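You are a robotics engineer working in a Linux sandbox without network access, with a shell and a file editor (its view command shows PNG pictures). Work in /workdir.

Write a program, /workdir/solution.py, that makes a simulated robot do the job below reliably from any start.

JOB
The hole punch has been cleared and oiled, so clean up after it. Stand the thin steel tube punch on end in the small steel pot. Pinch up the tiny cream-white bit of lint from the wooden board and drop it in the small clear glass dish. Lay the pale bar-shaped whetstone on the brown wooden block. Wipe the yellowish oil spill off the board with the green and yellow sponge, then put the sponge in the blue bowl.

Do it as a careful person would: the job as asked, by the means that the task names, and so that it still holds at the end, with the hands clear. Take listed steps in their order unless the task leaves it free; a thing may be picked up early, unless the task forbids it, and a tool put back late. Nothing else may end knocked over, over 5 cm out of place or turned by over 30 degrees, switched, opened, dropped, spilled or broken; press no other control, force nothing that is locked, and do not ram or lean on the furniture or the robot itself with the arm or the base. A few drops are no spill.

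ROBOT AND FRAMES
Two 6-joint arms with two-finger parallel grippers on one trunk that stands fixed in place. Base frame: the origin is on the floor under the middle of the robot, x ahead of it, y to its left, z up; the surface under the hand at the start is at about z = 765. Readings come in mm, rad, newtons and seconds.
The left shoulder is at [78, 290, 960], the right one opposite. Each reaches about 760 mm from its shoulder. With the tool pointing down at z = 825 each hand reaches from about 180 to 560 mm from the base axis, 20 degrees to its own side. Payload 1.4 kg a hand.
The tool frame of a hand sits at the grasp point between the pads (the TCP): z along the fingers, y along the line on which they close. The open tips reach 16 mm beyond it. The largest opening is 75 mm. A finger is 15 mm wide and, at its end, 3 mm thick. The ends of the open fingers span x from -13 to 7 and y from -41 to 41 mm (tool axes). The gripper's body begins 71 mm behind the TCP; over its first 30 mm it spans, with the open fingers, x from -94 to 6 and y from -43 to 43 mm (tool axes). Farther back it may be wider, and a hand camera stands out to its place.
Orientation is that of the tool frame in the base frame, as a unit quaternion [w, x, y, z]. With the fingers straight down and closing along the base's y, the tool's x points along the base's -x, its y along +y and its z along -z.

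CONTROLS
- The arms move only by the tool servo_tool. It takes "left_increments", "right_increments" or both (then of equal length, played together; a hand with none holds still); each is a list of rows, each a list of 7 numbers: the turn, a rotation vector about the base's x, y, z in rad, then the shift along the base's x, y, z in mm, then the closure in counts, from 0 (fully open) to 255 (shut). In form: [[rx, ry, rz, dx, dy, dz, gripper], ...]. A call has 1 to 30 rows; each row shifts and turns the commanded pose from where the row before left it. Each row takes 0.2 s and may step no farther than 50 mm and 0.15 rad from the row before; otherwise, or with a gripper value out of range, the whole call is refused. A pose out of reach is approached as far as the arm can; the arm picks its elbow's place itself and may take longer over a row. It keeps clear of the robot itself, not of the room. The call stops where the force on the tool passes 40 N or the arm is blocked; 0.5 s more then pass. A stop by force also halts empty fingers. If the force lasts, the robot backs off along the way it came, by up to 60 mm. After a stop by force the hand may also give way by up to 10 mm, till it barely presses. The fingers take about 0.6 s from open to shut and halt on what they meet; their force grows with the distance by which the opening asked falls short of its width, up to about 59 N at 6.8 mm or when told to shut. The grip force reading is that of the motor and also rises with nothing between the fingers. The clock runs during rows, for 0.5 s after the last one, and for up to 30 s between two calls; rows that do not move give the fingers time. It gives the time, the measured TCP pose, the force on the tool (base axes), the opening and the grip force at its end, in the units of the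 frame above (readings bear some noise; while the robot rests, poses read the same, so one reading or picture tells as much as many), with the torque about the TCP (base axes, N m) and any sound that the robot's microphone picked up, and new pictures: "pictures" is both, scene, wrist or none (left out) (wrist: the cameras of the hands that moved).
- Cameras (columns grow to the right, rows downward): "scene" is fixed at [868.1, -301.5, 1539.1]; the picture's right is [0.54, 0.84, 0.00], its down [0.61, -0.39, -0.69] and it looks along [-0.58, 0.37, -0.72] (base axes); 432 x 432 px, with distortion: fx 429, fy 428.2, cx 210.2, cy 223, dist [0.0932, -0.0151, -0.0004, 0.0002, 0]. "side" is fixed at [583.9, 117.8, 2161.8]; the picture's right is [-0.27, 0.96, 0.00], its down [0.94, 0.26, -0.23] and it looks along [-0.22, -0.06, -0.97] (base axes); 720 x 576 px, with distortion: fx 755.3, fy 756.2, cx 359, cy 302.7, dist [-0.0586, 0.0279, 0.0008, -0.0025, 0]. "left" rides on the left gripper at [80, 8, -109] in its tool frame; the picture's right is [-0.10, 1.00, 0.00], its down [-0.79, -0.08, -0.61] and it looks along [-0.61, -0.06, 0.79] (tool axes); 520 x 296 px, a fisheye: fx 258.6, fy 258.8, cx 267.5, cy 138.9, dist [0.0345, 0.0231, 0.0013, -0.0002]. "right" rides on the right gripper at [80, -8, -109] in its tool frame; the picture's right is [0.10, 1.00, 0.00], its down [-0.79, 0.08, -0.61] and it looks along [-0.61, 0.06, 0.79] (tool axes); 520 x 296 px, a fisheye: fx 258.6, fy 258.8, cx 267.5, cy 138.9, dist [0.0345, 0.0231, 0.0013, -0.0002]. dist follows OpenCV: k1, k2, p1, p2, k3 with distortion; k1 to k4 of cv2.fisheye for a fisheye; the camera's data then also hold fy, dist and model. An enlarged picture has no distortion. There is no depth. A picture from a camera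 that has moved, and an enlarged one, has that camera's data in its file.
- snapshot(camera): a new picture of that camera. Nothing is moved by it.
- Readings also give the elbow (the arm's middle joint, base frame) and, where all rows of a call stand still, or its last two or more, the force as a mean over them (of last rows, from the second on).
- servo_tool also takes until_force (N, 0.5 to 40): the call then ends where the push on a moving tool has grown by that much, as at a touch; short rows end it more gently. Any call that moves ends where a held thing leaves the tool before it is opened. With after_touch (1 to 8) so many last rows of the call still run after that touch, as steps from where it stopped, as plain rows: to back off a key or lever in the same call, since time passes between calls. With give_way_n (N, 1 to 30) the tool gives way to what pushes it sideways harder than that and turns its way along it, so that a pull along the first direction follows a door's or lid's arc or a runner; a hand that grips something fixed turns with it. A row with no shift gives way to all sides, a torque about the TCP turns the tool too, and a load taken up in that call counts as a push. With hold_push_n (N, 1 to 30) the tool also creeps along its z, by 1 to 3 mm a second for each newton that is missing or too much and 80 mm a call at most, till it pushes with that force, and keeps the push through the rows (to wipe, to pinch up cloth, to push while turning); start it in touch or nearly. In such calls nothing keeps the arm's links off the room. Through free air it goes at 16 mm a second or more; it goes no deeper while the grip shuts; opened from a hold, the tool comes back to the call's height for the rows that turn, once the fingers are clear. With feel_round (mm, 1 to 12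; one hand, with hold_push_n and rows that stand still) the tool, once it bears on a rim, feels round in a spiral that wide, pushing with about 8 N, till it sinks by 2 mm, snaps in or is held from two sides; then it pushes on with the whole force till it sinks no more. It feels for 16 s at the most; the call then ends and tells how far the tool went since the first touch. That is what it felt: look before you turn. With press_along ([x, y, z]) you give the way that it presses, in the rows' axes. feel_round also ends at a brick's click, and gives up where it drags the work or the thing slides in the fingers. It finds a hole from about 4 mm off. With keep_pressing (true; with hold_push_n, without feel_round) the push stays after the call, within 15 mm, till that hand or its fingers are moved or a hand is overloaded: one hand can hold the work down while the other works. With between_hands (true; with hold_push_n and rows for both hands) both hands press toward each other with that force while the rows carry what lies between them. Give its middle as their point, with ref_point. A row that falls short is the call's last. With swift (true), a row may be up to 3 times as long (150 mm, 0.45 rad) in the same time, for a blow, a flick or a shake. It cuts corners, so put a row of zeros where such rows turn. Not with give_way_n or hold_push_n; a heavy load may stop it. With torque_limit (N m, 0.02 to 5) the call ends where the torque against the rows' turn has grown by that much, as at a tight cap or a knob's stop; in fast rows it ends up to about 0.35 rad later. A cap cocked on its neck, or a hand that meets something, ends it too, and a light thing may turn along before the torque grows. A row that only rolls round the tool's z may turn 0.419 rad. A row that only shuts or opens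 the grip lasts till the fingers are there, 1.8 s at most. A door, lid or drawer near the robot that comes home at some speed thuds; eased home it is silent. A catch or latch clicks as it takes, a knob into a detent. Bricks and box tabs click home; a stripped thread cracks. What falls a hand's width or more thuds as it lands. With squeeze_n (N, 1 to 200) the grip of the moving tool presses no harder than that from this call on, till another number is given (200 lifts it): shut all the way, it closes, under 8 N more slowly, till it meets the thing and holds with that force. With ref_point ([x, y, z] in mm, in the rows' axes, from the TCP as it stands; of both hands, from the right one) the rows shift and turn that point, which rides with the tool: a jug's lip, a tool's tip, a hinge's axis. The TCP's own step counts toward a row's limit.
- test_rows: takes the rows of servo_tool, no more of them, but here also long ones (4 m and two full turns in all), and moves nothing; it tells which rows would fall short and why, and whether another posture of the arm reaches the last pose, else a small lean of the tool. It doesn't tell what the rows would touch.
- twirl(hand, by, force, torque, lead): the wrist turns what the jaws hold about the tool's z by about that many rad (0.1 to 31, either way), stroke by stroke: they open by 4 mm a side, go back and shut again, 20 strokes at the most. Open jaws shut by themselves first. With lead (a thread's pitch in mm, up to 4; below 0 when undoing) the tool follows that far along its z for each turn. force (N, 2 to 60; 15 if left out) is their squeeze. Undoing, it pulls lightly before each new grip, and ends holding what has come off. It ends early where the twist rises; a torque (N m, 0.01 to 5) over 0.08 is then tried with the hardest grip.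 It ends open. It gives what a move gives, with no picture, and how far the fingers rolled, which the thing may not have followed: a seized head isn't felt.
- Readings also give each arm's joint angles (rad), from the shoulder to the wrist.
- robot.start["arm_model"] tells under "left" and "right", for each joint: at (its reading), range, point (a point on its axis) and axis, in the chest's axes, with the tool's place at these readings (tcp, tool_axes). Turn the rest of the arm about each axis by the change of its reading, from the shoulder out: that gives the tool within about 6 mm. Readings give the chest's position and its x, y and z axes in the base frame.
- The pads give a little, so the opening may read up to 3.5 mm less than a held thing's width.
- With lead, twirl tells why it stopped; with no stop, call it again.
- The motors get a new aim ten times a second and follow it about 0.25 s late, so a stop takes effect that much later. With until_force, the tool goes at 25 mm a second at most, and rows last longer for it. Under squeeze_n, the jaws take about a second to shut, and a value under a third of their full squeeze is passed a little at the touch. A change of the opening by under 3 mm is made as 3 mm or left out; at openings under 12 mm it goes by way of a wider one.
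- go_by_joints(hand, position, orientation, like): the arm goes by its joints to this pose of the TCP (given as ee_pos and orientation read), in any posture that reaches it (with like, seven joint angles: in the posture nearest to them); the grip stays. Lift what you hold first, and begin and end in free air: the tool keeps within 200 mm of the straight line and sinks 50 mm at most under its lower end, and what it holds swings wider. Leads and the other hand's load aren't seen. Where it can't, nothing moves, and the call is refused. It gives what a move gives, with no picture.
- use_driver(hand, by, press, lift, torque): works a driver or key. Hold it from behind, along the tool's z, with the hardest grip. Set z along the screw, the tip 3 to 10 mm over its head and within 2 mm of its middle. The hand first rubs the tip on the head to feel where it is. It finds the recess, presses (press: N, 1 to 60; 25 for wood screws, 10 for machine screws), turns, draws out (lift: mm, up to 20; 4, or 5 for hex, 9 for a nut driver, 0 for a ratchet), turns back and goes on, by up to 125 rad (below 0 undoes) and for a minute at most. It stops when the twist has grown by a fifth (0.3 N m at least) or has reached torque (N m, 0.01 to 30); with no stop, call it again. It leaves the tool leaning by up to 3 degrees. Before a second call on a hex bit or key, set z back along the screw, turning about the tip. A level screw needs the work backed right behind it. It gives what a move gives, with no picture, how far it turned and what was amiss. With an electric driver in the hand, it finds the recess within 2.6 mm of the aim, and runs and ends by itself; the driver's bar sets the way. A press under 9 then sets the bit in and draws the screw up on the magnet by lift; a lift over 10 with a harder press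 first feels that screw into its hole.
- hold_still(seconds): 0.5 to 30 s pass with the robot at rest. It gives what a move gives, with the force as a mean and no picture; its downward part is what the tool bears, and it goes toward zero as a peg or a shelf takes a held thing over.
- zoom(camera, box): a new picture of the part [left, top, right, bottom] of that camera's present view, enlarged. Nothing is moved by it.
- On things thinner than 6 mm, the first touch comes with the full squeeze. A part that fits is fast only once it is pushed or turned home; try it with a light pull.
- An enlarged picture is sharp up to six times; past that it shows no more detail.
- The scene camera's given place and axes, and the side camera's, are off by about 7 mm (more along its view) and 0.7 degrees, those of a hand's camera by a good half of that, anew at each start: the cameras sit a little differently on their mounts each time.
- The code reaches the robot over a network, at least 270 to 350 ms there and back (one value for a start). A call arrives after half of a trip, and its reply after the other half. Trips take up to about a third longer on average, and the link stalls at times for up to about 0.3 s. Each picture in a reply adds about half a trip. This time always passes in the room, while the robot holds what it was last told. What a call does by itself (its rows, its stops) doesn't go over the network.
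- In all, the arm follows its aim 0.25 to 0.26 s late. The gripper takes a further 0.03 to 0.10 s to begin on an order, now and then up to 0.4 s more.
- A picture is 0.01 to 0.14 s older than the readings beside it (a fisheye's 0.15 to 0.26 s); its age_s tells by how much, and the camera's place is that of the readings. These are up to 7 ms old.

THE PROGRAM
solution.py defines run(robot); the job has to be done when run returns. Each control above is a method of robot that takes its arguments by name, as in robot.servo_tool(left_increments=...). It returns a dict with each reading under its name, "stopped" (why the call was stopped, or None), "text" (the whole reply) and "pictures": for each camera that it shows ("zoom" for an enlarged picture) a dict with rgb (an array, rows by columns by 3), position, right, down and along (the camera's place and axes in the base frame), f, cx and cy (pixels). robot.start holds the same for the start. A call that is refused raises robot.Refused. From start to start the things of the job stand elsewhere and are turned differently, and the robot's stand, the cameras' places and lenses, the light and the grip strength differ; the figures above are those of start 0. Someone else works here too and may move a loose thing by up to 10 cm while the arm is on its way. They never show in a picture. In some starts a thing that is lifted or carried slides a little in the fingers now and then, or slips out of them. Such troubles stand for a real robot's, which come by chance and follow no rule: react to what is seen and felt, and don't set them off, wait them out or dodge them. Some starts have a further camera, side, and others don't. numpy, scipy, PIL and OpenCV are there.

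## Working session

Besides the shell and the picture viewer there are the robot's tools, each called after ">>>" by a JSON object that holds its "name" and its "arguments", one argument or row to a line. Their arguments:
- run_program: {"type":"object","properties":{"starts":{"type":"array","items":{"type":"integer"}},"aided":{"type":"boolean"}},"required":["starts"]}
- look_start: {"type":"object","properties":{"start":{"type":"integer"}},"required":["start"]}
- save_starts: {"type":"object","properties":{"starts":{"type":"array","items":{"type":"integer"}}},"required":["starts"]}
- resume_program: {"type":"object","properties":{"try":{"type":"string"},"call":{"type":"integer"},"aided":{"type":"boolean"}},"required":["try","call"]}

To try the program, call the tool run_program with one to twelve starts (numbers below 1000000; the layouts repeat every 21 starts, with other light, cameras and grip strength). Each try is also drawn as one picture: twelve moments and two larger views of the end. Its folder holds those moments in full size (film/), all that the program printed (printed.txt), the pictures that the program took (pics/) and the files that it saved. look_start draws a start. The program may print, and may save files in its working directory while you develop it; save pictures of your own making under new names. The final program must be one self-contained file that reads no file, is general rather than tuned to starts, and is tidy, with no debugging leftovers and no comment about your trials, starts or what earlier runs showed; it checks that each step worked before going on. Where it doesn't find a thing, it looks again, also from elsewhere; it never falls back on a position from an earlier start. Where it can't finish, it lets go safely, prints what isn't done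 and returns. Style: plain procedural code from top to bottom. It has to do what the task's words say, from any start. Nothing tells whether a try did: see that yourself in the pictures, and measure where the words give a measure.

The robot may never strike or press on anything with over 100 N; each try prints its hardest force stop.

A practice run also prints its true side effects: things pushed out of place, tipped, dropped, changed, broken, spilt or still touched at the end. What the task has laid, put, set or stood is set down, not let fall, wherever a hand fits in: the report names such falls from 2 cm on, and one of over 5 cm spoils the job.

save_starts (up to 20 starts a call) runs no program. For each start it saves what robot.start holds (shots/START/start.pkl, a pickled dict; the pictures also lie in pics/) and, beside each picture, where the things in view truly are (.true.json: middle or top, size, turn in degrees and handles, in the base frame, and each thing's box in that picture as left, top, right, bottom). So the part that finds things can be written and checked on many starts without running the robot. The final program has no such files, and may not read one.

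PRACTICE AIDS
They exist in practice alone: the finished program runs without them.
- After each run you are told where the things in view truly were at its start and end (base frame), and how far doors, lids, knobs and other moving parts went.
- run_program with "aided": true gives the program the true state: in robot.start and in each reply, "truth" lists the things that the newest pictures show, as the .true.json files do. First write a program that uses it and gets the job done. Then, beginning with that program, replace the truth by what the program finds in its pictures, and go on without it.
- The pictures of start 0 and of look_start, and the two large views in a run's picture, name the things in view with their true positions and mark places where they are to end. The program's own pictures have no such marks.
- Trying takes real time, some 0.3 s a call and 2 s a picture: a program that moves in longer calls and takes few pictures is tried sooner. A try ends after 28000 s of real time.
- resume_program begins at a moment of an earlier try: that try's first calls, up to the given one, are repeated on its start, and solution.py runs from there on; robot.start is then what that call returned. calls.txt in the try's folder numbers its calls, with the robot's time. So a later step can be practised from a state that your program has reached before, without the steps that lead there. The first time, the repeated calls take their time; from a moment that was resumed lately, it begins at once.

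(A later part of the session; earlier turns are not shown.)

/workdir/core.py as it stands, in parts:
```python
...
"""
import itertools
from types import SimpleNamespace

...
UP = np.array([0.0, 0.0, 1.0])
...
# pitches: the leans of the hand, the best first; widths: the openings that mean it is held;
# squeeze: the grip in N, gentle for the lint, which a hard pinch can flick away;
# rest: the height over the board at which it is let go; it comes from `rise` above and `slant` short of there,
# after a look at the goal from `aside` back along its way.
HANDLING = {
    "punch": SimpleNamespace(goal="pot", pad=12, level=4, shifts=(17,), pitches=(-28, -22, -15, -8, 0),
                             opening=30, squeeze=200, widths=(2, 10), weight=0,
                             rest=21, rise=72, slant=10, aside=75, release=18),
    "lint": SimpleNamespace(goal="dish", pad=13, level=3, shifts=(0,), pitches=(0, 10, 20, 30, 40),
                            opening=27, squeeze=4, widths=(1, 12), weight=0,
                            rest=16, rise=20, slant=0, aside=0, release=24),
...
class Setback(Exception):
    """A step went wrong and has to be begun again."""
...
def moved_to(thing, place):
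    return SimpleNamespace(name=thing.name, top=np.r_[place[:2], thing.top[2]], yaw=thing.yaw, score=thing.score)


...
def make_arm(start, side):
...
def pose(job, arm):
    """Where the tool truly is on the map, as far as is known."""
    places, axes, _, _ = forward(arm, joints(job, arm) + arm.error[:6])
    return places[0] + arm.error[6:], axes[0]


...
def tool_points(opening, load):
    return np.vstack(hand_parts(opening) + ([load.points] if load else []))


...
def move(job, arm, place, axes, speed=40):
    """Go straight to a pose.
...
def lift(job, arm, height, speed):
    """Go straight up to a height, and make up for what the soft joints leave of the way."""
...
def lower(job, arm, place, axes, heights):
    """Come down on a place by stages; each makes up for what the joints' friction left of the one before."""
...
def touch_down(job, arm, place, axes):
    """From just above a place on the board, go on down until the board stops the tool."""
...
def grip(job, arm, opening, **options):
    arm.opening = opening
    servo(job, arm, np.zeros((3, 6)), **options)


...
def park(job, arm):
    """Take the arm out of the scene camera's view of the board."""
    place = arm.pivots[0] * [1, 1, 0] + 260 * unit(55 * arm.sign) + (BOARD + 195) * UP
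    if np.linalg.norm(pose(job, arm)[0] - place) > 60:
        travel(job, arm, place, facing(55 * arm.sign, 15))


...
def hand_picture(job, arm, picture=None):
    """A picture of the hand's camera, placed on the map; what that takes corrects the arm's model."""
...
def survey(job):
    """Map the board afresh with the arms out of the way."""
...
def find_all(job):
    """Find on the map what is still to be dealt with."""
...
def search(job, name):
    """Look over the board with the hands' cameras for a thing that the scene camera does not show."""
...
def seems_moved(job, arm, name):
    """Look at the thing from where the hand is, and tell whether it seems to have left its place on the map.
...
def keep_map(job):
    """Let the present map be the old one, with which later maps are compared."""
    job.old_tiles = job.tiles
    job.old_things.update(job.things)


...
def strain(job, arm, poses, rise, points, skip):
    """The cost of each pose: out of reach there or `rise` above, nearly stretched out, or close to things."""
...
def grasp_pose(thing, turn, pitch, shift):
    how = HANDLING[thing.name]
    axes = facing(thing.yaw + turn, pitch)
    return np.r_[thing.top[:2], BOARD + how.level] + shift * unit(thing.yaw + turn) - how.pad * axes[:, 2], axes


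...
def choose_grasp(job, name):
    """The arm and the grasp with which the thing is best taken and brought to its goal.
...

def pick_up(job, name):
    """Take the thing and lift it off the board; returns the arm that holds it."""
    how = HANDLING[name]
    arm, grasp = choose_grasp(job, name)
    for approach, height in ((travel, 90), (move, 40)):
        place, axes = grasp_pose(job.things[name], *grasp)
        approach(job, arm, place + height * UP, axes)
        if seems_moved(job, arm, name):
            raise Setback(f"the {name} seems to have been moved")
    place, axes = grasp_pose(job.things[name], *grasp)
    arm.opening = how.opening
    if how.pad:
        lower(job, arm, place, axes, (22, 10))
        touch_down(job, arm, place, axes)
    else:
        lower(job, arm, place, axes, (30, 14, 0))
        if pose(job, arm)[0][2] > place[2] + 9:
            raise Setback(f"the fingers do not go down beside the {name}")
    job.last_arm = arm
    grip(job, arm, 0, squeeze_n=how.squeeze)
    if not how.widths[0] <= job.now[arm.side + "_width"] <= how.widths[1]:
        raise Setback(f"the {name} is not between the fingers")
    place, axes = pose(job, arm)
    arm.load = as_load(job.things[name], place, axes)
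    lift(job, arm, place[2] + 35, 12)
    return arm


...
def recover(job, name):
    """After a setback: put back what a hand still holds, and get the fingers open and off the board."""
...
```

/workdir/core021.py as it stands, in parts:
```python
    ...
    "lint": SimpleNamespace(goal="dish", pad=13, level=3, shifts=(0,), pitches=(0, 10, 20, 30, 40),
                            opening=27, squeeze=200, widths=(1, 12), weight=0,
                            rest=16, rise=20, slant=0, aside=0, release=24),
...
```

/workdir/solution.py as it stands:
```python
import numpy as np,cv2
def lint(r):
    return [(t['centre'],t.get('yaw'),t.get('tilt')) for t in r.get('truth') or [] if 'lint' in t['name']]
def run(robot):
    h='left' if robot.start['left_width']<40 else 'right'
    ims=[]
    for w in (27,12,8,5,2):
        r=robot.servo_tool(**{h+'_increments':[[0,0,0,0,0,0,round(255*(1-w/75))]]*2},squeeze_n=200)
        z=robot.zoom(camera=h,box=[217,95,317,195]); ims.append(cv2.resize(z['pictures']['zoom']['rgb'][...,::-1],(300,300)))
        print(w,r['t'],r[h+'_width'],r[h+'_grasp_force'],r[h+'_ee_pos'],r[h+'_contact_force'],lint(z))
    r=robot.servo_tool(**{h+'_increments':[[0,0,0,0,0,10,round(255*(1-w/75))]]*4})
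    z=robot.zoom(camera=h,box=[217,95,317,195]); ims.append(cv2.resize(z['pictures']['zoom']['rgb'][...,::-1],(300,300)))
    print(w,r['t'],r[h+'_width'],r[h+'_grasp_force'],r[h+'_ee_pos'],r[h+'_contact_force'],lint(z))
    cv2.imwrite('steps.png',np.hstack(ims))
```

>>> {"name": "resume_program", "arguments": {
  "try": "014_start51",
  "call": 45,
  "aided": true
}}

```text
start 51: the program ran to its end; ended at 118 s after 12 calls; force stops 0; side effects: lint is still touched; sponge was laid on the spill, not wiped over it; picture: runs/044_start51/film.png
truly, at the start (base frame, mm): fine hole punch middle [368.0, -290.0, 768.0], turned 64.0 degrees; tool pot middle [611.0, -233.0, 793.0], turned -69.0 degrees; glass dish middle [500.0, -37.0, 774.0], turned -90.0 degrees; whetstone middle [599.0, 80.0, 788.0], turned 0.0 degrees; burnishing block middle [613.0, -115.0, 776.0], turned -144.0 degrees; sponge middle [352.0, 279.0, 781.0]; water bowl middle [598.0, 275.0, 793.0], turned -159.0 degrees; cobbler's hammer middle [501.0, -448.0, 778.0], turned 46.0 degrees; looped strap middle [604.0, -332.0, 774.0], its own corners [[254.0, -258.0, 761.0], [485.0, -631.0, 791.0], [766.0, -377.0, 765.0], [755.0, -215.0, 766.0]], 96% lying open; steel rule middle [584.0, 398.0, 762.0], turned 14.0 degrees
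truly, at the end (base frame, mm): fine hole punch middle [632.0, -234.0, 809.0], turned 9.0 degrees; tool pot middle [611.0, -233.0, 793.0], turned -69.0 degrees; bit of lint middle [354.0, -5.0, 785.0], turned -88.0 degrees; glass dish middle [500.0, -37.0, 774.0], turned -90.0 degrees; whetstone middle [599.0, 80.0, 788.0], turned 0.0 degrees; burnishing block middle [613.0, -115.0, 776.0], turned -144.0 degrees; sponge middle [352.0, 279.0, 781.0]; water bowl middle [598.0, 275.0, 793.0], turned -159.0 degrees; brown paper middle [420.0, 751.0, 769.0], its own corners [[348.0, 810.0, 774.0], [388.0, 676.0, 780.0], [478.0, 687.0, 785.0], [463.0, 835.0, 774.0]], 100% lying open; oily skewer middle [720.0, -100.0, 766.0], turned -90.0 degrees; short skewer middle [750.0, 0.0, 766.0], turned -90.0 degrees; looped strap middle [604.0, -332.0, 774.0], its own corners [[254.0, -258.0, 761.0], [485.0, -631.0, 791.0], [766.0, -377.0, 765.0], [755.0, -215.0, 766.0]], 95% lying open; leather scrap middle [740.0, 160.0, 766.0], turned -90.0 degrees; steel rule middle [584.0, 398.0, 762.0], turned 14.0 degrees; cobbler's hammer middle [501.0, -448.0, 778.0], turned 46.0 degrees; lighter middle [720.0, 250.0, 770.0], turned -90.0 degrees
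27 108.4 26.8 0.1 [348.4, 21.1, 782.9] [-1.4, -1.1, 4.5] [([360.0, 0.0, 767.0], -90.0, 6)]
12 110.3 12.0 1.2 [348.6, 20.8, 782.8] [-3.4, -3.7, 3.5] [([360.0, 0.0, 767.0], -90.0, 6)]
8 112.0 8.1 1.3 [348.7, 20.9, 782.8] [-3.7, -4.1, 4.0] [([360.0, 1.0, 767.0], -88.0, 6)]
5 114.0 6.5 35.4 [349.5, 20.5, 782.9] [-0.9, -0.1, 4.3] [([360.0, 1.0, 767.0], -88.0, 6)]
2 115.7 6.5 50.5 [348.8, 21.0, 783.0] [-1.6, -2.1, 4.5] [([360.0, 1.0, 767.0], -88.0, 6)]
2 117.8 6.5 50.9 [343.4, 15.1, 802.1] [0.1, 0.8, -2.5] [([354.0, -5.0, 785.0], -88.0, 8)]
```

```bash
cd /workdir; cat > bench.py <<'E'

# ---- lint bench
np.set_printoptions(suppress=True, linewidth=250, precision=1)
_L = open('log.txt', 'w')
def _log(*a): print(*a, file=_L, flush=True)
def _truth(r): return next(((t['centre'], t.get('yaw'), t.get('tilt')) for t in r.get('truth') or [] if 'lint' in t['name']), None)
SCHEMES = dict(A=((0,), 200), B=((0,), 4), C=((12, 8, 5, 2), 200), D=((12, 8, 5, 0), 12), E=((12, 8, 4, 0), 200))
ORDER = "__ORDER__"
def run(robot):
    job = SimpleNamespace(robot=robot, now=robot.start, things={}, old_things={}, done=set(), doubted=set(), edges=None,
                          arms=[make_arm(robot.start, side) for side in ("left", "right")], last_arm=None)
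    survey(job)
    job.now, parked = robot.start, job.now
    for arm in job.arms:
        hand_picture(job, arm, robot.start["pictures"][arm.side])
    job.now = parked
    find_all(job); keep_map(job)
    if "lint" not in job.things: search(job, "lint")
    rng = np.random.default_rng(int(abs(robot.start['left_ee_pos'][0] * 100)))
    how = HANDLING["lint"]; home = job.things["lint"].top.copy(); fresh = True; tally = {}
    for i, s in enumerate(ORDER):
        try:
            if i % 12 == 0 or fresh:
                for a in job.arms: park(job, a)
                arm, grasp = choose_grasp(job, "lint"); fresh = True
            thing = job.things["lint"]; thing.yaw = 0
            gs = [(grasp[0] + t, grasp[1], 0) for t in rng.uniform(-50, 50, 12)]
            cs = strain(job, arm, [grasp_pose(thing, *g) for g in gs], 40, tool_points(27, None), ("lint",))
            g = gs[int(np.argmax(cs < cs.min() + 0.7))]
            for approach, height in ((travel, 90), (move, 40))[0 if fresh else 1:]:
                place, axes = grasp_pose(job.things["lint"], *g)
                approach(job, arm, place + height * UP, axes)
                job.doubted.add("lint"); old = job.things["lint"]
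                seems_moved(job, arm, "lint")
            if job.things["lint"] is old: _log(i, 'not seen close')
            fresh = False
            place, axes = grasp_pose(job.things["lint"], *g)
            arm.opening = 27
            lower(job, arm, place, axes, (22, 10)); touch_down(job, arm, place, axes)
            job.last_arm = arm; W = []
            for o in SCHEMES[s][0]:
                grip(job, arm, o, squeeze_n=SCHEMES[s][1]); W.append((job.now[arm.side + "_width"], job.now[arm.side + "_grasp_force"]))
            at, ax = pose(job, arm); Fz = job.now[arm.side + "_contact_force"][2]
            lift(job, arm, at[2] + 35, 12)
            w = job.now[arm.side + "_width"]; ok = 1 < w < 12 and job.now[arm.side + "_grasp_force"] > 3
            z = robot.zoom(camera=arm.side, box=[217, 95, 317, 195]); t = _truth(z)
            ok = bool(t and t[0][2] > 775) if t else ok
            _log(i, s, 'OK' if ok else 'FAIL', arm.side, np.round(g), 'Fz', Fz, W, 'after', w, job.now[arm.side + "_grasp_force"], t, 't', job.now['t'])
            tally.setdefault(s, []).append(ok)
            if not ok: cv2.imwrite(f'f{i}.png', z['pictures']['zoom']['rgb'][..., ::-1])
            back = place + np.clip(home - job.things["lint"].top, -25, 25) * [1, 1, 0]
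            lower(job, arm, back, axes, (14, 6)); move(job, arm, back - 1 * UP, axes, 7)
            at, ax = pose(job, arm)
            grip(job, arm, 20, squeeze_n=200); move(job, arm, at + 30 * UP, ax, 15); arm.opening = 75
            if ok:
                job.things["lint"] = moved_to(job.things["lint"], at + 13 * ax[:, 2])
            else:
                survey(job); find_all(job); fresh = True
                if "lint" not in job.things: _log('lint lost'); break
        except Setback as e:
            _log(i, s, 'setback', e); recover(job, "lint"); survey(job); find_all(job); fresh = True
            if "lint" not in job.things: _log('lint lost'); break
    print({k: f"{sum(v)}/{len(v)}" for k, v in tally.items()})
E
(cat core.py; sed 's/__ORDER__/CDCDCDCDCDCDCDCDCDCDCDCDAAAAAAAAAAAA/' bench.py) > solution.py
```

```text
(no output)
```

>>> {"name": "run_program", "arguments": {
  "starts": [160,161],
  "aided": true
}}

```text
start 160: the program ran to its end; ended at 1087 s after 697 calls; force stops 0; side effects: sponge was laid on the spill, not wiped over it; picture: runs/045_start160/film.png
truly, at the start (base frame, mm): fine hole punch middle [368.0, -190.0, 768.0], turned 64.0 degrees; tool pot middle [635.0, -185.0, 790.0], turned 13.0 degrees; glass dish middle [500.0, 63.0, 774.0], turned -90.0 degrees; whetstone middle [599.0, 180.0, 788.0], turned 0.0 degrees; burnishing block middle [601.0, -35.0, 776.0], turned -105.0 degrees; sponge middle [350.0, 361.0, 781.0]; water bowl middle [603.0, 348.0, 793.0], turned 19.0 degrees; cobbler's hammer middle [501.0, -348.0, 778.0], turned 47.0 degrees; looped strap middle [609.0, -233.0, 773.0], its own corners [[260.0, -155.0, 763.0], [485.0, -531.0, 791.0], [766.0, -277.0, 765.0],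 [767.0, -113.0, 766.0]], 96% lying open
truly, at the end (base frame, mm): fine hole punch middle [368.0, -190.0, 768.0], turned 64.0 degrees; tool pot middle [635.0, -185.0, 790.0], turned 13.0 degrees; bit of lint middle [359.0, 103.0, 767.0], turned -138.0 degrees; glass dish middle [500.0, 63.0, 774.0], turned -90.0 degrees; whetstone middle [599.0, 180.0, 788.0], turned 0.0 degrees; burnishing block middle [601.0, -35.0, 776.0], turned -105.0 degrees; sponge middle [350.0, 361.0, 781.0]; water bowl middle [603.0, 348.0, 793.0], turned 19.0 degrees; stitched belt middle [415.0, -420.0, 775.0], its own corners [[394.0, 66.0, 766.0], [350.0, -916.0, 770.0], [466.0, -693.0, 779.0], [430.0, -266.0, 766.0]], 100% lying open; belt blank middle [451.0, -598.0, 716.0], its own corners [[719.0, -448.0, 785.0], [224.0, -558.0, 366.0], [632.0, -668.0, 777.0], [700.0, -657.0, 778.0]], 99% lying open; belt blank middle [474.0, -557.0, 721.0], its own corners [[900.0, -534.0, 773.0], [240.0, -517.0, 418.0], [245.0, -568.0, 715.0], [470.0, -581.0, 779.0]], 100% lying open; belt blank middle [488.0, -515.0, 734.0], its own corners [[911.0, -513.0, 771.0], [273.0, -516.0, 758.0], [276.0, -435.0, 464.0], [912.0, -531.0, 772.0]], 100% lying open; belt blank middle [494.0, -507.0, 728.0], its own corners [[848.0, -480.0, 768.0], [247.0, -485.0, 436.0], [266.0, -533.0, 751.0], [937.0, -504.0, 770.0]], 100% lying open; belt blank middle [498.0, -571.0, 730.0], its own corners [[915.0, -544.0, 772.0], [232.0, -534.0, 436.0], [230.0, -584.0, 670.0], [400.0, -608.0, 782.0]], 100% lying open; belt blank middle [487.0, -572.0, 720.0], its own corners [[920.0, -574.0, 769.0], [266.0, -452.0, 442.0], [345.0, -613.0, 772.0], [801.0, -607.0, 767.0]], 100% lying open; belt blank middle [495.0, -541.0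, 724.0], its own corners [[949.0, -555.0, 771.0], [260.0, -466.0, 409.0], [253.0, -482.0, 406.0], [587.0, -568.0, 779.0]], 100% lying open
{'C': '10/11', 'D': '11/12', 'A': '11/12'}

start 161: the program ran to its end; ended at 1181 s after 698 calls; force stops 0; side effects: sponge was laid on the spill, not wiped over it; picture: runs/045_start161/film.png
truly, at the start (base frame, mm): fine hole punch middle [318.0, -290.0, 768.0], turned 64.0 degrees; tool pot middle [513.0, -260.0, 790.0], turned -23.0 degrees; bit of lint middle [310.0, 0.0, 767.0], turned -90.0 degrees; glass dish middle [450.0, -37.0, 774.0], turned -90.0 degrees; whetstone middle [549.0, 80.0, 788.0], turned 0.0 degrees; burnishing block middle [514.0, -146.0, 776.0], turned 26.0 degrees; sponge middle [305.0, 262.0, 781.0]; water bowl middle [482.0, 255.0, 793.0], turned 140.0 degrees
truly, at the end (base frame, mm): fine hole punch middle [318.0, -290.0, 768.0], turned 64.0 degrees; tool pot middle [513.0, -260.0, 790.0], turned -23.0 degrees; bit of lint middle [309.0, -8.0, 767.0], turned 174.0 degrees; glass dish middle [450.0, -37.0, 774.0], turned -90.0 degrees; whetstone middle [549.0, 80.0, 788.0], turned 0.0 degrees; burnishing block middle [514.0, -146.0, 776.0], turned 26.0 degrees; sponge middle [305.0, 262.0, 781.0]; water bowl middle [482.0, 255.0, 793.0], turned 140.0 degrees; brown paper middle [370.0, 751.0, 769.0], its own corners [[298.0, 810.0, 774.0], [338.0, 676.0, 780.0], [428.0, 687.0, 785.0], [413.0, 835.0, 774.0]], 100% lying open; oily skewer middle [670.0, -100.0, 766.0], turned -90.0 degrees; short skewer middle [700.0, 0.0, 766.0], turned -90.0 degrees; steel rule middle [534.0, 398.0, 762.0], turned 14.0 degrees; gas lever middle [660.0, 219.0,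 770.0], slid to -0.0 (shut 0.0, open 3.0); leather scrap middle [690.0, 160.0, 766.0], turned -90.0 degrees; spark wheel middle [666.0, 213.0, 770.0], turned to -0.0 degrees (shut 0.0, open 360.0); looped strap middle [559.0, -333.0, 773.0], its own corners [[210.0, -255.0, 763.0], [435.0, -631.0, 791.0], [716.0, -378.0, 765.0], [717.0, -213.0, 766.0]], 96% lying open
truly, parts that move: gas lever slides from 0 (shut) to 3 (open) mm: -0 at the start, -0 to -0 on the way, -0 at the end; spark wheel turns from 0 (shut) to 360 (open) degrees: -0 at the start, -0 to -0 on the way, -0 at the end
{'C': '11/11', 'D': '11/11', 'A': '10/12'}
```

```bash
cd /workdir; cut -c1-230 runs/045_start160/log.txt; echo; cut -c1-230 runs/045_start161/log.txt | grep -v ' OK '
```

```text
0 C OK left [-74.   0.   0.] Fz 6.7 [(12.1, 0.8), (8.3, 0.1), (7.0, 12.2), (6.5, 45.8)] after 6.5 46.0 ([354.0, 100.0, 801.0], -120.0, 6) t 61.7
1 D OK left [-40.   0.   0.] Fz 6.0 [(12.4, 0.5), (8.8, 0.7), (6.8, 26.8), (6.8, 26.8)] after 6.8 26.8 ([357.0, 100.0, 800.0], -125.0, 5) t 89.1
2 C OK left [11.  0.  0.] Fz 5.6 [(12.2, 0.1), (8.6, 0.7), (7.0, 11.5), (6.3, 44.6)] after 2.5 24.9 ([362.0, 100.0, 800.0], -169.0, 96) t 116.3
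3 D OK left [-71.   0.   0.] Fz 5.2 [(12.6, 0.5), (9.5, 1.7), (7.4, 22.8), (7.4, 23.0)] after 2.9 14.3 ([357.0, 97.0, 809.0], 109.0, 85) t 145.9
4 C OK left [-78.   0.   0.] Fz 7.2 [(12.2, 0.4), (8.8, 2.6), (6.5, 43.7), (6.5, 44.0)] after 6.5 43.7 ([350.0, 103.0, 801.0], 59.0, 4) t 171.5
5 D OK left [-30.   0.   0.] Fz 6.1 [(13.3, 0.9), (13.1, 0.5), (6.7, 20.9), (6.7, 21.0)] after 6.7 20.8 ([359.0, 101.0, 800.0], 57.0, 3) t 201.4
6 not seen close
6 C OK left [-11.   0.   0.] Fz 4.0 [(11.9, 0.2), (7.6, 0.1), (6.5, 38.6), (6.5, 38.2)] after 6.5 38.4 ([357.0, 102.0, 794.0], 53.0, 5) t 226.5
7 D OK left [9. 0. 0.] Fz 4.8 [(12.2, 0.3), (8.5, 0.5), (6.7, 30.8), (6.7, 30.6)] after 6.7 30.9 ([359.0, 101.0, 803.0], 57.0, 7) t 253.4
8 C OK left [-20.   0.   0.] Fz 6.3 [(12.4, 2.6), (9.2, 2.0), (6.1, 45.1), (6.1, 45.7)] after 6.1 45.4 ([361.0, 100.0, 803.0], 48.0, 9) t 280.4
9 not seen close
9 D OK left [-6.  0.  0.] Fz 5.5 [(13.3, 2.3), (11.0, 1.3), (6.1, 45.1), (6.1, 46.2)] after 6.1 46.2 ([359.0, 99.0, 800.0], 51.0, 14) t 307.8
10 not seen close
10 C OK left [-2.  0.  0.] Fz 5.5 [(12.2, 1.7), (8.8, 1.3), (6.5, 43.9), (6.5, 43.5)] after 6.3 44.3 ([359.0, 100.0, 803.0], 53.0, 3) t 336.0
11 not seen close
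11 D FAIL left [-11.   0.   0.] Fz 6.3 [(12.4, 0.1), (9.0, 0.1), (4.7, 0.0), (0.0, 24.7)] after 0.0 23.7 ([347.0, 105.0, 767.0], -38.0, 6) t 361.8
12 C OK left [-69.   0.   0.] Fz 7.3 [(12.4, 2.4), (7.0, 0.1), (6.1, 0.9), (6.1, 49.8)] after 6.1 49.4 ([345.0, 102.0, 801.0], -126.0, 162) t 415.4
13 D OK left [3. 0. 0.] Fz 5.2 [(13.1, 1.8), (8.5, 0.1), (5.4, 0.0), (2.9, 13.0)] after 2.9 13.4 ([362.0, 98.0, 804.0], -176.0, 93) t 445.2
14 C OK left [-4.  0.  0.] Fz 5.3 [(11.7, 0.1), (7.9, 3.1), (6.7, 37.0), (6.7, 36.6)] after 6.7 35.9 ([362.0, 94.0, 801.0], -127.0, 160) t 473.0
15 D OK left [-64.   0.   0.] Fz 6.5 [(13.1, 1.2), (10.4, 0.1), (7.0, 8.5), (7.0, 8.1)] after 7.0 8.2 ([357.0, 98.0, 804.0], -118.0, 172) t 501.2
16 C FAIL left [15.  0.  0.] Fz 4.7 [(11.5, 0.0), (7.2, 0.1), (4.3, 0.1), (2.0, 1.3)] after 1.6 0.1 ([347.0, 94.0, 767.0], 162.0, 6) t 529.4
17 D OK left [-82.   0.   0.] Fz 6.7 [(12.6, 1.2), (9.5, 1.2), (6.5, 18.0), (6.5, 17.9)] after 6.5 17.3 ([345.0, 93.0, 802.0], -179.0, 9) t 581.7
18 C OK left [-72.   0.   0.] Fz 5.6 [(12.4, 1.6), (7.4, 2.0), (6.1, 40.8), (6.1, 40.3)] after 6.3 41.1 ([357.0, 98.0, 804.0], -178.0, 9) t 608.2
19 D OK left [-54.   0.   0.] Fz 6.1 [(13.7, 1.7), (8.6, 2.5), (6.5, 28.7), (6.5, 27.8)] after 6.5 27.1 ([360.0, 100.0, 800.0], -175.0, 7) t 635.5
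20 not seen close
20 C OK left [-14.   0.   0.] Fz 5.7 [(12.6, 1.5), (8.1, 4.7), (7.4, 38.7), (7.4, 39.3)] after 7.4 38.4 ([361.0, 100.0, 801.0], -171.0, 2) t 661.3
21 D OK left [-63.   0.   0.] Fz 7.0 [(13.3, 2.3), (11.5, 0.0), (6.8, 8.8), (6.8, 8.2)] after 6.8 8.4 ([353.0, 99.0, 802.0], -168.0, 5) t 689.5
22 C setback stopped in row 1 (left hand): the held thing left the tool; the commanded pose is now the measured one
23 D OK left [-50.   0.   0.] Fz 6.3 [(13.9, 2.0), (7.2, 2.5), (6.1, 42.3), (6.1, 42.1)] after 6.3 43.1 ([354.0, 103.0, 804.0], -121.0, 165) t 757.7
24 not seen close
24 A FAIL left [-12.   0.   0.] Fz 5.6 [(0.0, 41.5)] after 0.0 41.9 ([360.0, 102.0, 767.0], -85.0, 156) t 791.9
25 A OK left [3. 0. 0.] Fz 5.3 [(5.9, 53.7)] after 5.9 54.4 ([363.0, 112.0, 802.0], -74.0, 155) t 842.2
26 A OK left [-74.   0.   0.] Fz 5.4 [(2.3, 54.0)] after 2.3 53.8 ([360.0, 99.0, 802.0], -73.0, 90) t 865.8
27 A OK left [3. 0. 0.] Fz 5.6 [(6.1, 53.7)] after 6.1 53.8 ([367.0, 97.0, 802.0], -103.0, 15) t 889.8
28 A OK left [1. 0. 0.] Fz 5.6 [(5.9, 54.1)] after 5.9 54.2 ([361.0, 97.0, 803.0], -105.0, 29) t 913.3
29 A OK left [-78.   0.   0.] Fz 7.3 [(6.5, 53.7)] after 6.5 54.3 ([355.0, 99.0, 801.0], -117.0, 7) t 937.8
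30 A OK left [-22.   0.   0.] Fz 4.9 [(5.9, 54.2)] after 5.9 53.8 ([361.0, 100.0, 801.0], -120.0, 7) t 962.1
31 A OK left [16.  0.  0.] Fz 6.0 [(6.5, 53.9)] after 6.5 54.0 ([363.0, 97.0, 799.0], -118.0, 6) t 984.8
32 A OK left [-66.   0.   0.] Fz 7.3 [(6.5, 53.9)] after 6.3 54.3 ([353.0, 98.0, 801.0], -118.0, 7) t 1010.7
33 A OK left [4. 0. 0.] Fz 5.0 [(6.7, 54.4)] after 6.7 54.0 ([362.0, 99.0, 796.0], -135.0, 13) t 1033.2
34 A OK left [-55.   0.   0.] Fz 6.1 [(6.5, 54.4)] after 6.5 53.7 ([363.0, 100.0, 802.0], -138.0, 7) t 1057.3
35 A OK left [-47.   0.   0.] Fz 5.8 [(6.1, 54.2)] after 6.1 53.8 ([360.0, 102.0, 800.0], -138.0, 6) t 1079.5

5 not seen close
8 C setback stopped in row 3 (right hand): the held thing left the tool; the commanded pose is now the measured one
13 D setback stopped in row 3 (right hand): the held thing left the tool; the commanded pose is now the measured one
15 not seen close
20 not seen close
24 not seen close
27 A FAIL right [30.  0.  0.] Fz 3.2 [(0.0, 43.8)] after 0.0 43.8 ([304.0, 3.0, 767.0], -154.0, 6) t 910.6
30 not seen close
33 A FAIL left [-38.   0.   0.] Fz 4.9 [(0.0, 39.6)] after 0.0 39.5 ([310.0, 1.0, 767.0], -134.0, 6) t 1092.6
```

```bash
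cd /workdir; for r in 030_start131 021_start102 014_start51; do echo == $r; grep -n "TRUE.*lint\|choose_grasp\|grip " runs/$r/log.txt | cut -c1-170 | head -14; done; echo; cat runs/040_start9912/printed.txt | cut -c1-200; sed -n 1,6p runs/045_start161/calls.txt | cut -c1-200; grep -n -i "left the" runs/045_start16*/calls.txt | cut -c1-200
```

```text
== 030_start131
10:   TRUE 5 lint [260.0, 0.0, 767.0] yaw -90.0 tilt 6 [764.0, 769.0]
22:   choose_grasp right (0, -28, 17)
33:17 pick_up/grip r t48.7 3 d [0. 0. 0.] p [ 280. -278.  788.] [ 64. -31.   2.] el 2.04 F [0. 1. 4.] w 5.5 
49:27 put_down/let_go/grip r t70.2 3 d [0. 0. 0.] p [ 439. -185.  820.] [20. 52. -2.] el 2.52 F [0. 0. 1.] w 17.4 
67:   choose_grasp left (-60, 0, 0)
78:44 pick_up/grip l t101.5 3 d [0. 0. 0.] p [253.  -6. 782.] [-61.   2.  -2.] el 1.71 F [ 1. -1.  4.] w 0.0 
79:   TRUE 44 lint [310.0, -105.0, 769.0] yaw -76.0 tilt 162 [766.0, 773.0]
80:45 recover/let_go/grip l t103.1 3 d [0. 0. 0.] p [261.  -2. 782.] [-61.   2.  -1.] el 1.71 F [2. 1. 5.] w 23.7 
97:   choose_grasp right (45, 0, 0)
110:64 pick_up/grip r t134.1 3 d [0. 0. 0.] p [ 316. -112.  783.] [46. -2. -1.] el 1.87 F [-1. -1.  4.] w 6.3 
111:   TRUE 64 lint [313.0, -107.0, 769.0] yaw -76.0 tilt 160 [766.0, 773.0]
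113:   TRUE 65 lint [312.0, -107.0, 797.0] yaw -77.0 tilt 160 [793.0, 801.0] | to [322. -93. 813.] err [-2. -0. -7.] 0.7
115:   TRUE 66 lint [312.0, -107.0, 806.0] yaw -77.0 tilt 159 [802.0, 809.0] | to [320. -93. 816.] err [ 1. -0. -1.] 0.1
117:   TRUE 67 lint [399.0, -35.0, 819.0] yaw -83.0 tilt 166 [816.0, 822.0] | to [408. -24. 823.] err [-1.  2.  6.] 0.7
== 021_start102
10:   TRUE 8 lint [360.0, 50.0, 767.0] yaw -90.0 tilt 6 [764.0, 769.0]
22:   choose_grasp right (0, -28, 17)
33:22 pick_up/grip r t50.4 3 d [0. 0. 0.] p [ 370. -223.  780.] [ 63. -28.   1.] el 1.5 F [-1. -0.  6.] w 5.4 
50:32 put_down/let_go/grip r t72.5 3 d [0. 0. 0.] p [ 508. -216.  830.] [10. 56.  0.] el 2.3 F [-0. -0.  2.] w 17.4 
68:   choose_grasp left (-45, 0, 0)
79:54 pick_up/grip l t106.4 3 d [0. 0. 0.] p [357.  38. 784.] [-43.   4.  -1.] el 1.55 F [1. 0. 5.] w 0.0 
80:   TRUE 54 lint [399.0, 103.0, 767.0] yaw -90.0 tilt 156 [763.0, 771.0]
81:55 recover/let_go/grip l t108.1 3 d [0. 0. 0.] p [352.  33. 784.] [-43.   4.  -2.] el 1.55 F [-1. -1.  6.] w 24.0 
98:   choose_grasp right (90, 0, 0)
107:75 recover/let_go/grip r t141.9 3 d [0. 0. 0.] p [359.  50. 825.] [90.  1. -0.] el 0.96 F [0. 0. 2.] w 75.0 
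124:   choose_grasp right (15, 0, 0)
136:98 pick_up/grip r t179.8 3 d [0. 0. 0.] p [360.  48. 782.] [15. -1.  2.] el 1.0 F [-1. -1.  4.] w 0.0 
137:99 recover/let_go/grip r t182.0 3 d [0. 0. 0.] p [360.  48. 783.] [15. -1.  2.] el 1.0 F [0. 0. 1.] w 24.0 
154:   choose_grasp left (-45, 0, 0)
== 014_start51
10:   TRUE 5 lint [360.0, 0.0, 767.0] yaw -90.0 tilt 6 [764.0, 769.0]
22:   choose_grasp right (0, -28, 17)
34:18 pick_up/grip r t56.2 3 d [0. 0. 0.] p [ 374. -271.  773.] [ 61. -23.  -4.] el 1.74 F [-0.  0.  4.] w 5.5 
53:28 put_down/let_go/grip r t75.3 3 d [0. 0. 0.] p [ 615. -236.  856.] [ 7. 61.  4.] el 1.88 F [-1. -1.  1.] w 17.4 
71:   choose_grasp right (45, 0, 0)
83:46 pick_up/grip r t108.8 3 d [0. 0. 0.] p [349.  24. 783.] [43.  7.  3.] el 1.39 F [-0. -1.  5.] w 0.0 
84:   TRUE 46 lint [369.0, -6.0, 767.0] yaw -72.0 tilt 6 [764.0, 769.0]
85:47 recover/let_go/grip r t110.4 3 d [0. 0. 0.] p [343.  29. 784.] [43.  7.  4.] el 1.39 F [-2. -1.  5.] w 23.9 
105:   choose_grasp right (45, 0, 0)
117:65 pick_up/grip r t143.3 3 d [0. 0. 0.] p [360.  13. 783.] [43.  6.  2.] el 1.37 F [-2. -1.  4.] w 6.2 
119:   TRUE 66 lint [364.0, -10.0, 787.0] yaw -64.0 tilt 8 [784.0, 790.0] | to [375.  17. 810.] err [ -5.  -5. -14.] 1.2
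121:   TRUE 67 lint [368.0, -6.0, 800.0] yaw -65.0 tilt 7 [798.0, 803.0] | to [375.  17. 810.] err [ 0.  0. -1.] 0.1
123:   TRUE 68 lint [368.0, -6.0, 810.0] yaw -65.0 tilt 7 [807.0, 813.0] | to [375.  18. 819.] err [ 0. -1. -1.] 0.2
125:   TRUE 69 lint [500.0, -34.0, 818.0] yaw -77.0 tilt 7 [816.0, 821.0] | to [506. -13. 819.] err [2. 3. 6.] 1.2

right 27.5 [256.6, 55.5, 784.9] [0.008, -0.523, 0.852, 0.024] [0.0, 0.0, 5.2] []
150.1 0.0 25.9 [257.1, 55.8, 784.9] [-1.0, -3.1, 4.7] [] None
1 3.7 s servo_tool
2 7.2 s servo_tool
3 7.7 s zoom
4 8.2 s zoom
5 8.8 s zoom
6 9.3 s zoom
```

```bash
cd /workdir; cut -c1-200 runs/045_start161/log.txt | sed -n 1,18p; awk '$2>660 && $2<730' runs/045_start160/calls.txt | tr '\n' ';' | sed 's/ s / /g; s/servo_tool/sv/g'; echo; echo;  awk '$2>215 && $2<300' runs/045_start161/calls.txt | tr '\n' ';' | sed 's/ s / /g; s/servo_tool/sv/g'; echo; echo; awk '$2>370 && $2<470' runs/045_start161/calls.txt | tr '\n' ';' | sed 's/ s / /g; s/servo_tool/sv/g'; ls runs/045_start161 | head
```

```text
0 C OK right [60.  0.  0.] Fz 3.9 [(12.4, 2.3), (9.2, 1.7), (6.7, 44.7), (6.7, 44.8)] after 6.7 44.4 ([310.0, -2.0, 795.0], -78.0, 8) t 64.4
1 D OK right [50.  0.  0.] Fz 4.3 [(13.4, 2.2), (9.4, 2.0), (6.6, 23.1), (6.6, 23.0)] after 6.6 22.5 ([312.0, -2.0, 802.0], -74.0, 6) t 94.1
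2 C OK right [21.  0.  0.] Fz 3.4 [(11.6, 0.2), (7.4, 1.3), (6.2, 41.6), (6.1, 54.8)] after 6.1 55.0 ([311.0, -4.0, 803.0], -77.0, 7) t 121.8
3 D OK right [39.  0.  0.] Fz 4.1 [(13.4, 2.2), (9.0, 0.1), (6.5, 25.8), (6.5, 25.5)] after 6.5 25.6 ([314.0, 0.0, 802.0], -75.0, 2) t 151.9
4 C OK right [38.  0.  0.] Fz 3.1 [(12.4, 0.0), (9.0, 0.7), (7.0, 43.4), (7.0, 43.5)] after 7.0 43.4 ([314.0, -4.0, 796.0], -116.0, 12) t 179.6
5 not seen close
5 D OK right [-2.  0.  0.] Fz 4.3 [(13.6, 2.3), (9.5, 2.1), (6.5, 20.1), (6.5, 19.5)] after 6.5 19.9 ([313.0, -1.0, 803.0], -113.0, 5) t 211.0
6 C OK right [86.  0.  0.] Fz 4.2 [(12.0, 1.4), (8.4, 2.1), (7.0, 35.9), (7.0, 35.8)] after 7.0 35.7 ([312.0, -2.0, 801.0], -116.0, 6) t 243.7
7 D OK right [78.  0.  0.] Fz 6.1 [(13.4, 2.2), (9.5, 2.8), (7.4, 25.2), (7.4, 25.3)] after 7.3 25.4 ([310.0, -2.0, 801.0], -118.0, 2) t 273.8
8 C setback stopped in row 3 (right hand): the held thing left the tool; the commanded pose is now the measured one
9 D OK left [-42.   0.   0.] Fz 3.2 [(13.0, 0.1), (8.3, 1.1), (7.1, 36.6), (7.1, 37.9)] after 7.1 37.2 ([309.0, -5.0, 799.0], -20.0, 154) t 352.4
10 C OK left [-66.   0.   0.] Fz 5.2 [(12.2, 2.6), (8.6, 2.1), (6.2, 48.0), (6.2, 48.1)] after 6.2 48.0 ([308.0, -1.0, 802.0], -19.0, 157) t 380.6
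11 D OK left [-36.   0.   0.] Fz 4.6 [(11.3, 1.4), (7.7, 5.3), (7.0, 42.9), (7.0, 42.3)] after 7.0 42.7 ([310.0, 0.0, 799.0], -18.0, 153) t 412.4
12 C OK right [28.  0.  0.] Fz 4.6 [(12.0, 2.3), (8.3, 1.5), (6.4, 45.6), (6.4, 45.9)] after 6.2 45.6 ([312.0, 1.0, 801.0], -28.0, 158) t 451.5
13 D setback stopped in row 3 (right hand): the held thing left the tool; the commanded pose is now the measured one
14 C OK left [-29.   0.   0.] Fz 4.6 [(11.9, 1.5), (8.0, 1.1), (6.2, 1.7), (6.4, 19.1)] after 6.2 18.5 ([309.0, -6.0, 805.0], 26.0, 24) t 530.0
15 not seen close
15 D OK left [2. 0. 0.] Fz 3.4 [(13.4, 1.9), (9.1, 2.0), (7.3, 29.1), (7.3, 29.2)] after 7.3 29.3 ([307.0, -1.0, 801.0], 28.0, 6) t 561.8
424 661.3 sv;425 661.6 zoom;426 663.0 sv;427 664.2 sv;428 665.8 sv;429 667.4 sv;430 669.4 sv;431 672.3 sv;432 672.6 snapshot;433 674.7 sv;434 676.0 sv;435 677.4 sv;436 678.4 sv;437 680.6 sv;438 682.7 sv;439 684.1 sv;440 685.5 sv;441 687.7 sv;442 689.5 sv;443 689.8 zoom;444 691.4 sv;445 692.6 sv;446 693.8 sv;447 695.4 sv;448 697.4 sv;449 700.5 sv;450 700.8 snapshot;451 703.6 sv;452 704.8 sv;453 706.2 sv;454 707.2 sv;455 708.8 sv;456 710.4 sv;457 711.9 sv;458 713.3 sv;459 715.7 sv;460 719.5 sv;461 719.8 zoom;462 720.3 zoom;463 720.8 zoom;464 721.2 zoom;465 721.7 zoom;466 722.1 zoom;467 722.6 zoom;468 723.1 zoom;469 723.5 zoom;470 724.0 zoom;471 724.4 zoom;472 724.9 zoom;

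123 215.7 sv;124 217.0 sv;125 218.7 sv;126 221.0 sv;127 224.8 sv;128 225.1 snapshot;129 228.2 sv;130 229.4 sv;131 230.6 sv;132 231.9 sv;133 233.1 sv;134 234.8 sv;135 236.3 sv;136 237.9 sv;137 239.4 sv;138 241.8 sv;139 243.7 sv;140 244.1 zoom;141 245.7 sv;142 246.8 sv;143 247.9 sv;144 249.3 sv;145 251.0 sv;146 253.1 sv;147 254.9 sv;148 255.3 snapshot;149 258.1 sv;150 259.5 sv;151 261.1 sv;152 262.2 sv;153 264.5 sv;154 266.1 sv;155 267.9 sv;156 269.4 sv;157 271.8 sv;158 273.8 sv;159 274.2 zoom;160 275.6 sv;161 276.8 sv;162 277.9 sv;163 279.1 sv;164 280.8 sv;165 282.8 sv;166 284.8 sv;167 285.1 snapshot;168 287.7 sv;169 289.4 sv;170 290.6 sv;171 292.1 sv;172 293.2 sv;173 295.0 sv;174 296.6 sv;175 298.5 sv;176 299.9 sv;

214 371.2 sv;215 372.9 sv;216 374.9 sv;217 376.4 sv;218 378.8 sv;219 380.6 sv;220 381.0 zoom;221 382.5 sv;222 383.8 sv;223 385.0 sv;224 386.1 sv;225 387.8 sv;226 389.9 sv;227 392.1 sv;228 392.6 snapshot;229 394.9 sv;230 396.6 sv;231 397.9 sv;232 399.5 sv;233 400.6 sv;234 403.4 sv;235 404.9 sv;236 406.7 sv;237 408.2 sv;238 410.5 sv;239 412.4 sv;240 412.8 zoom;241 414.3 sv;242 415.4 sv;243 416.5 sv;244 417.7 sv;245 419.4 sv;246 421.7 sv;247 426.0 sv;248 430.2 sv;249 430.8 snapshot;250 433.8 sv;251 434.2 snapshot;252 437.1 sv;253 438.4 sv;254 439.7 sv;255 440.8 sv;256 442.5 sv;257 444.1 sv;258 445.8 sv;259 447.2 sv;260 449.6 sv;261 451.5 sv;262 451.9 zoom;263 453.9 sv;264 455.3 sv;265 456.6 sv;266 458.3 sv;267 460.5 sv;268 462.6 sv;269 463.0 snapshot;270 465.6 sv;271 467.0 sv;272 468.5 sv;273 469.6 sv;calls.txt
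f27.png
f33.png
film
film.png
log.txt
pics
printed.txt
solution.py
```

```bash
cd /workdir; grep snapshot runs/045_start160/calls.txt | head -14 | tr '\n' ';'; ls runs/045_start160/pics | grep left | grep png | head -14 | tr '\n' ' '
```

```text
16 42.5 s snapshot;18 45.3 s snapshot;36 72.3 s snapshot;55 100.5 s snapshot;74 128.8 s snapshot;92 155.5 s snapshot;110 183.2 s snapshot;129 212.5 s snapshot;146 236.3 s snapshot;164 263.9 s snapshot;182 290.2 s snapshot;201 318.9 s snapshot;220 345.9 s snapshot;251 394.5 s snapshot;000_left.png 019_left.png 021_left.png 044_left.png 067_left.png 091_left.png 112_left.png 132_left.png 154_left.png 173_left.png 193_left.png 213_left.png 234_left.png 254_left.png 
```

```bash
cd /workdir; python -c "
import cv2,numpy as np
fs=['154','173','213','234','254','091']
ims=[cv2.resize(cv2.imread(f'runs/045_start160/pics/{f}_left.png')[20:200,140:400],None,fx=2,fy=2,interpolation=cv2.INTER_CUBIC) for f in fs]
cv2.imwrite('v/a.png',np.vstack([np.hstack(ims[:3]),np.hstack(ims[3:])]))"
```

```text
(no output)
```

View /workdir/v/a.png

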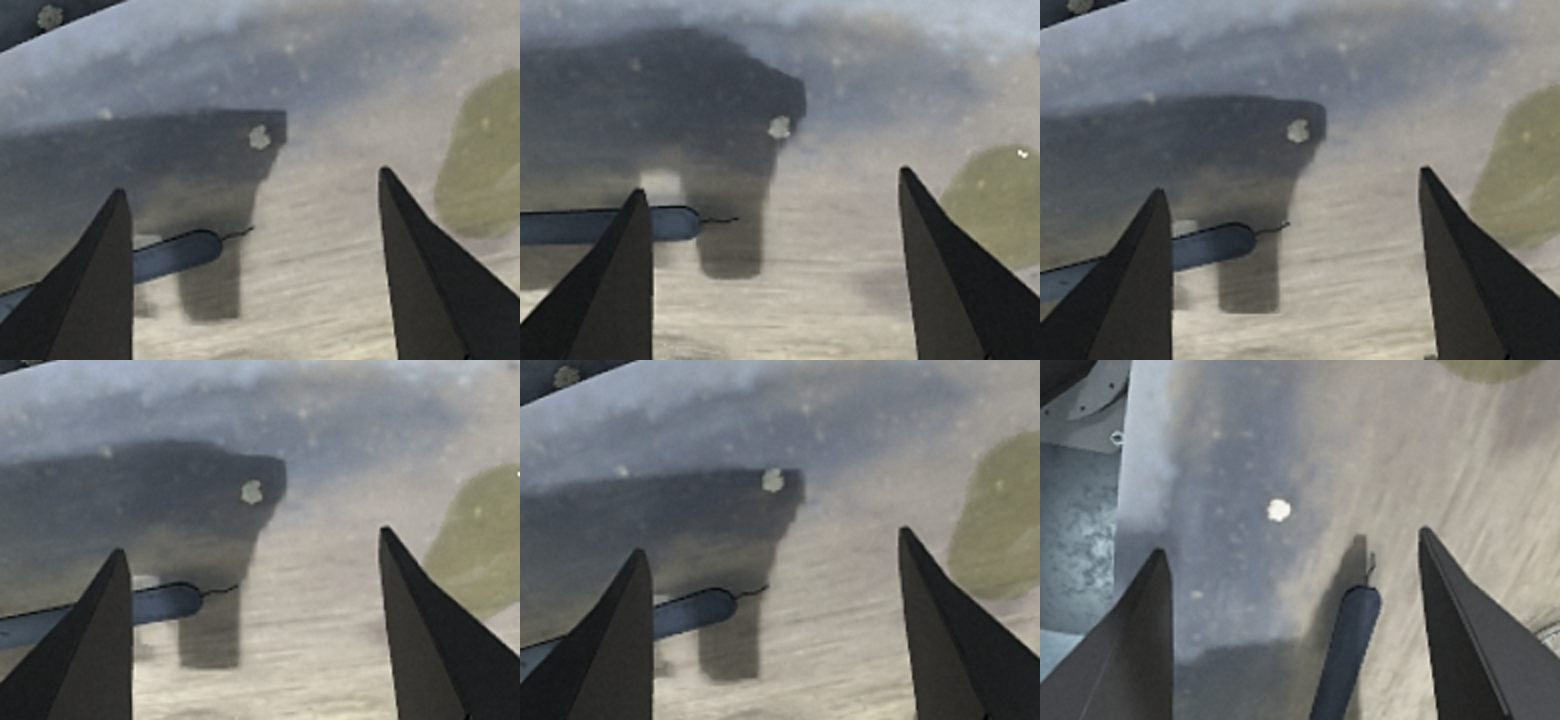

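```bash
cd /workdir; python - <<'E'
s=open('core.py').read()
s=s.replace("import itertools\n","import contextlib\nimport itertools\n",1)
s=s.replace("""# squeeze: the grip in N, gentle for the lint, which a hard pinch can flick away;
""","""# squeeze: the grip in N; weight: what the arm has to bear, in N;
""")
s=s.replace("opening=27, squeeze=4,","opening=27, squeeze=200,")
s=s.replace('''def pick_up(job, name):
''','''def close_on(job, arm, name):
    """Shut the fingers on the thing; on the lint by stages, since jaws that shut in one go can flick it away."""
    how = HANDLING[name]
    if name == "lint":
        for opening in (13, 9, 5):
            with contextlib.suppress(Setback):  # it may roll over and lose touch for a moment
                grip(job, arm, opening, squeeze_n=how.squeeze)
    grip(job, arm, 0, squeeze_n=how.squeeze)
    if not how.widths[0] <= job.now[arm.side + "_width"] <= how.widths[1]:
        raise Setback(f"the {name} is not between the fingers")


def pick_up(job, name):
''')
s=s.replace('''    grip(job, arm, 0, squeeze_n=how.squeeze)
    if not how.widths[0] <= job.now[arm.side + "_width"] <= how.widths[1]:
        raise Setback(f"the {name} is not between the fingers")
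    place, axes = pose(job, arm)
''','''    close_on(job, arm, name)
    place, axes = pose(job, arm)
''')
open('core.py','w').write(s)
E
diff core_v6.py core.py
cat > solution.py <<'E'
def lint(r):
    return [(t['centre'],t.get('yaw'),t.get('tilt')) for t in r.get('truth') or [] if 'lint' in t['name']]
def run(robot):
    h='left' if robot.start['left_width']<40 else 'right'
    for w in (13,9,5,0):
        r=robot.servo_tool(**{h+'_increments':[[0,0,0,0,0,0,round(255*(1-w/75))]]*3},squeeze_n=200)
        print(w,r['t'],r[h+'_width'],r[h+'_grasp_force'],r['stopped'])
    r=robot.servo_tool(**{h+'_increments':[[0,0,0,0,0,10,255]]*4})
    z=robot.zoom(camera=h,box=[217,95,317,195])
    print(w,r['t'],r[h+'_width'],r[h+'_grasp_force'],lint(z))
E
```

```text
6a7
> import contextlib
40c41
< # squeeze: the grip in N, gentle for the lint, which a hard pinch can flick away;
---
> # squeeze: the grip in N; weight: what the arm has to bear, in N;
48c49
<                             opening=27, squeeze=4, widths=(1, 12), weight=0,
---
>                             opening=27, squeeze=200, widths=(1, 12), weight=0,
859a861,872
> def close_on(job, arm, name):
>     """Shut the fingers on the thing; on the lint by stages, since jaws that shut in one go can flick it away."""
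>     how = HANDLING[name]
>     if name == "lint":
>         for opening in (13, 9, 5):
>             with contextlib.suppress(Setback):  # it may roll over and lose touch for a moment
>                 grip(job, arm, opening, squeeze_n=how.squeeze)
>     grip(job, arm, 0, squeeze_n=how.squeeze)
>     if not how.widths[0] <= job.now[arm.side + "_width"] <= how.widths[1]:
>         raise Setback(f"the {name} is not between the fingers")
> 
> 
879,881c892
<     grip(job, arm, 0, squeeze_n=how.squeeze)
<     if not how.widths[0] <= job.now[arm.side + "_width"] <= how.widths[1]:
<         raise Setback(f"the {name} is not between the fingers")
---
>     close_on(job, arm, name)
```

>>> {"name": "resume_program", "arguments": {
  "try": "038_start9912",
  "call": 61,
  "aided": true
}}

```text
start 9912: the program ran to its end; ended at 156 s after 6 calls; force stops 0; side effects: lint is still touched; sponge was laid on the spill, not wiped over it; picture: runs/046_start9912/film.png
truly, at the start (base frame, mm): fine hole punch middle [268.0, -240.0, 768.0], turned 64.0 degrees; tool pot middle [512.0, -213.0, 790.0], turned -179.0 degrees; glass dish middle [400.0, 13.0, 774.0], turned -90.0 degrees; whetstone middle [499.0, 130.0, 788.0], turned 0.0 degrees; burnishing block middle [466.0, -103.0, 776.0], turned 20.0 degrees; sponge middle [289.0, 298.0, 781.0]; water bowl middle [460.0, 305.0, 793.0], turned -153.0 degrees; looped strap middle [509.0, -283.0, 773.0], its own corners [[160.0, -205.0, 763.0], [385.0, -581.0, 791.0], [666.0, -328.0, 765.0], [667.0, -163.0, 766.0]], 96% lying open; cobbler's hammer middle [401.0, -398.0, 778.0], turned 46.0 degrees; steel rule middle [484.0, 448.0, 762.0], turned 14.0 degrees; lighter middle [620.0, 300.0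, 770.0], turned -90.0 degrees; leather scrap middle [640.0, 210.0, 766.0], turned -90.0 degrees; oily skewer middle [620.0, -50.0, 766.0], turned -90.0 degrees
truly, at the end (base frame, mm): fine hole punch middle [529.0, -209.0, 808.0], turned 10.0 degrees; tool pot middle [512.0, -213.0, 790.0], turned -179.0 degrees; bit of lint middle [256.0, 46.0, 787.0], turned -81.0 degrees; glass dish middle [400.0, 13.0, 774.0], turned -90.0 degrees; whetstone middle [499.0, 130.0, 788.0], turned 0.0 degrees; burnishing block middle [466.0, -103.0, 776.0], turned 20.0 degrees; sponge middle [289.0, 298.0, 781.0]; water bowl middle [460.0, 305.0, 793.0], turned -153.0 degrees; steel rule middle [484.0, 448.0, 762.0], turned 14.0 degrees; oily skewer middle [620.0, -50.0, 766.0], turned -90.0 degrees; brown paper middle [320.0, 801.0, 769.0], its own corners [[248.0, 860.0, 774.0], [288.0, 726.0, 780.0], [378.0, 737.0, 785.0], [363.0, 885.0, 774.0]], 100% lying open; pattern strip middle [536.0, 536.0, 761.0], its own corners [[742.0, 657.0, 761.0], [320.0, 438.0, 762.0], [378.0, 442.0, 762.0], [751.0, 640.0, 761.0]], 100% lying open; short skewer middle [650.0, 50.0, 766.0], turned -90.0 degrees; looped strap middle [509.0, -283.0, 773.0], its own corners [[160.0, -205.0, 763.0], [385.0, -581.0, 791.0], [666.0, -328.0, 765.0], [667.0, -163.0, 766.0]], 96% lying open; leather scrap middle [640.0, 210.0, 766.0], turned -90.0 degrees; scrap of card middle [583.0, 434.0, 760.0], its own corners [[519.0, 440.0, 760.0], [524.0, 408.0, 760.0], [648.0, 427.0, 760.0], [643.0, 460.0, 760.0]], 100% lying open
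13 148.9 12.5 0.9 None
9 150.4 9.2 0.0 None
5 152.3 7.0 45.8 None
0 153.8 7.0 45.6 None
0 155.4 7.0 45.8 [([256.0, 46.0, 787.0], -81.0, 8)]
```

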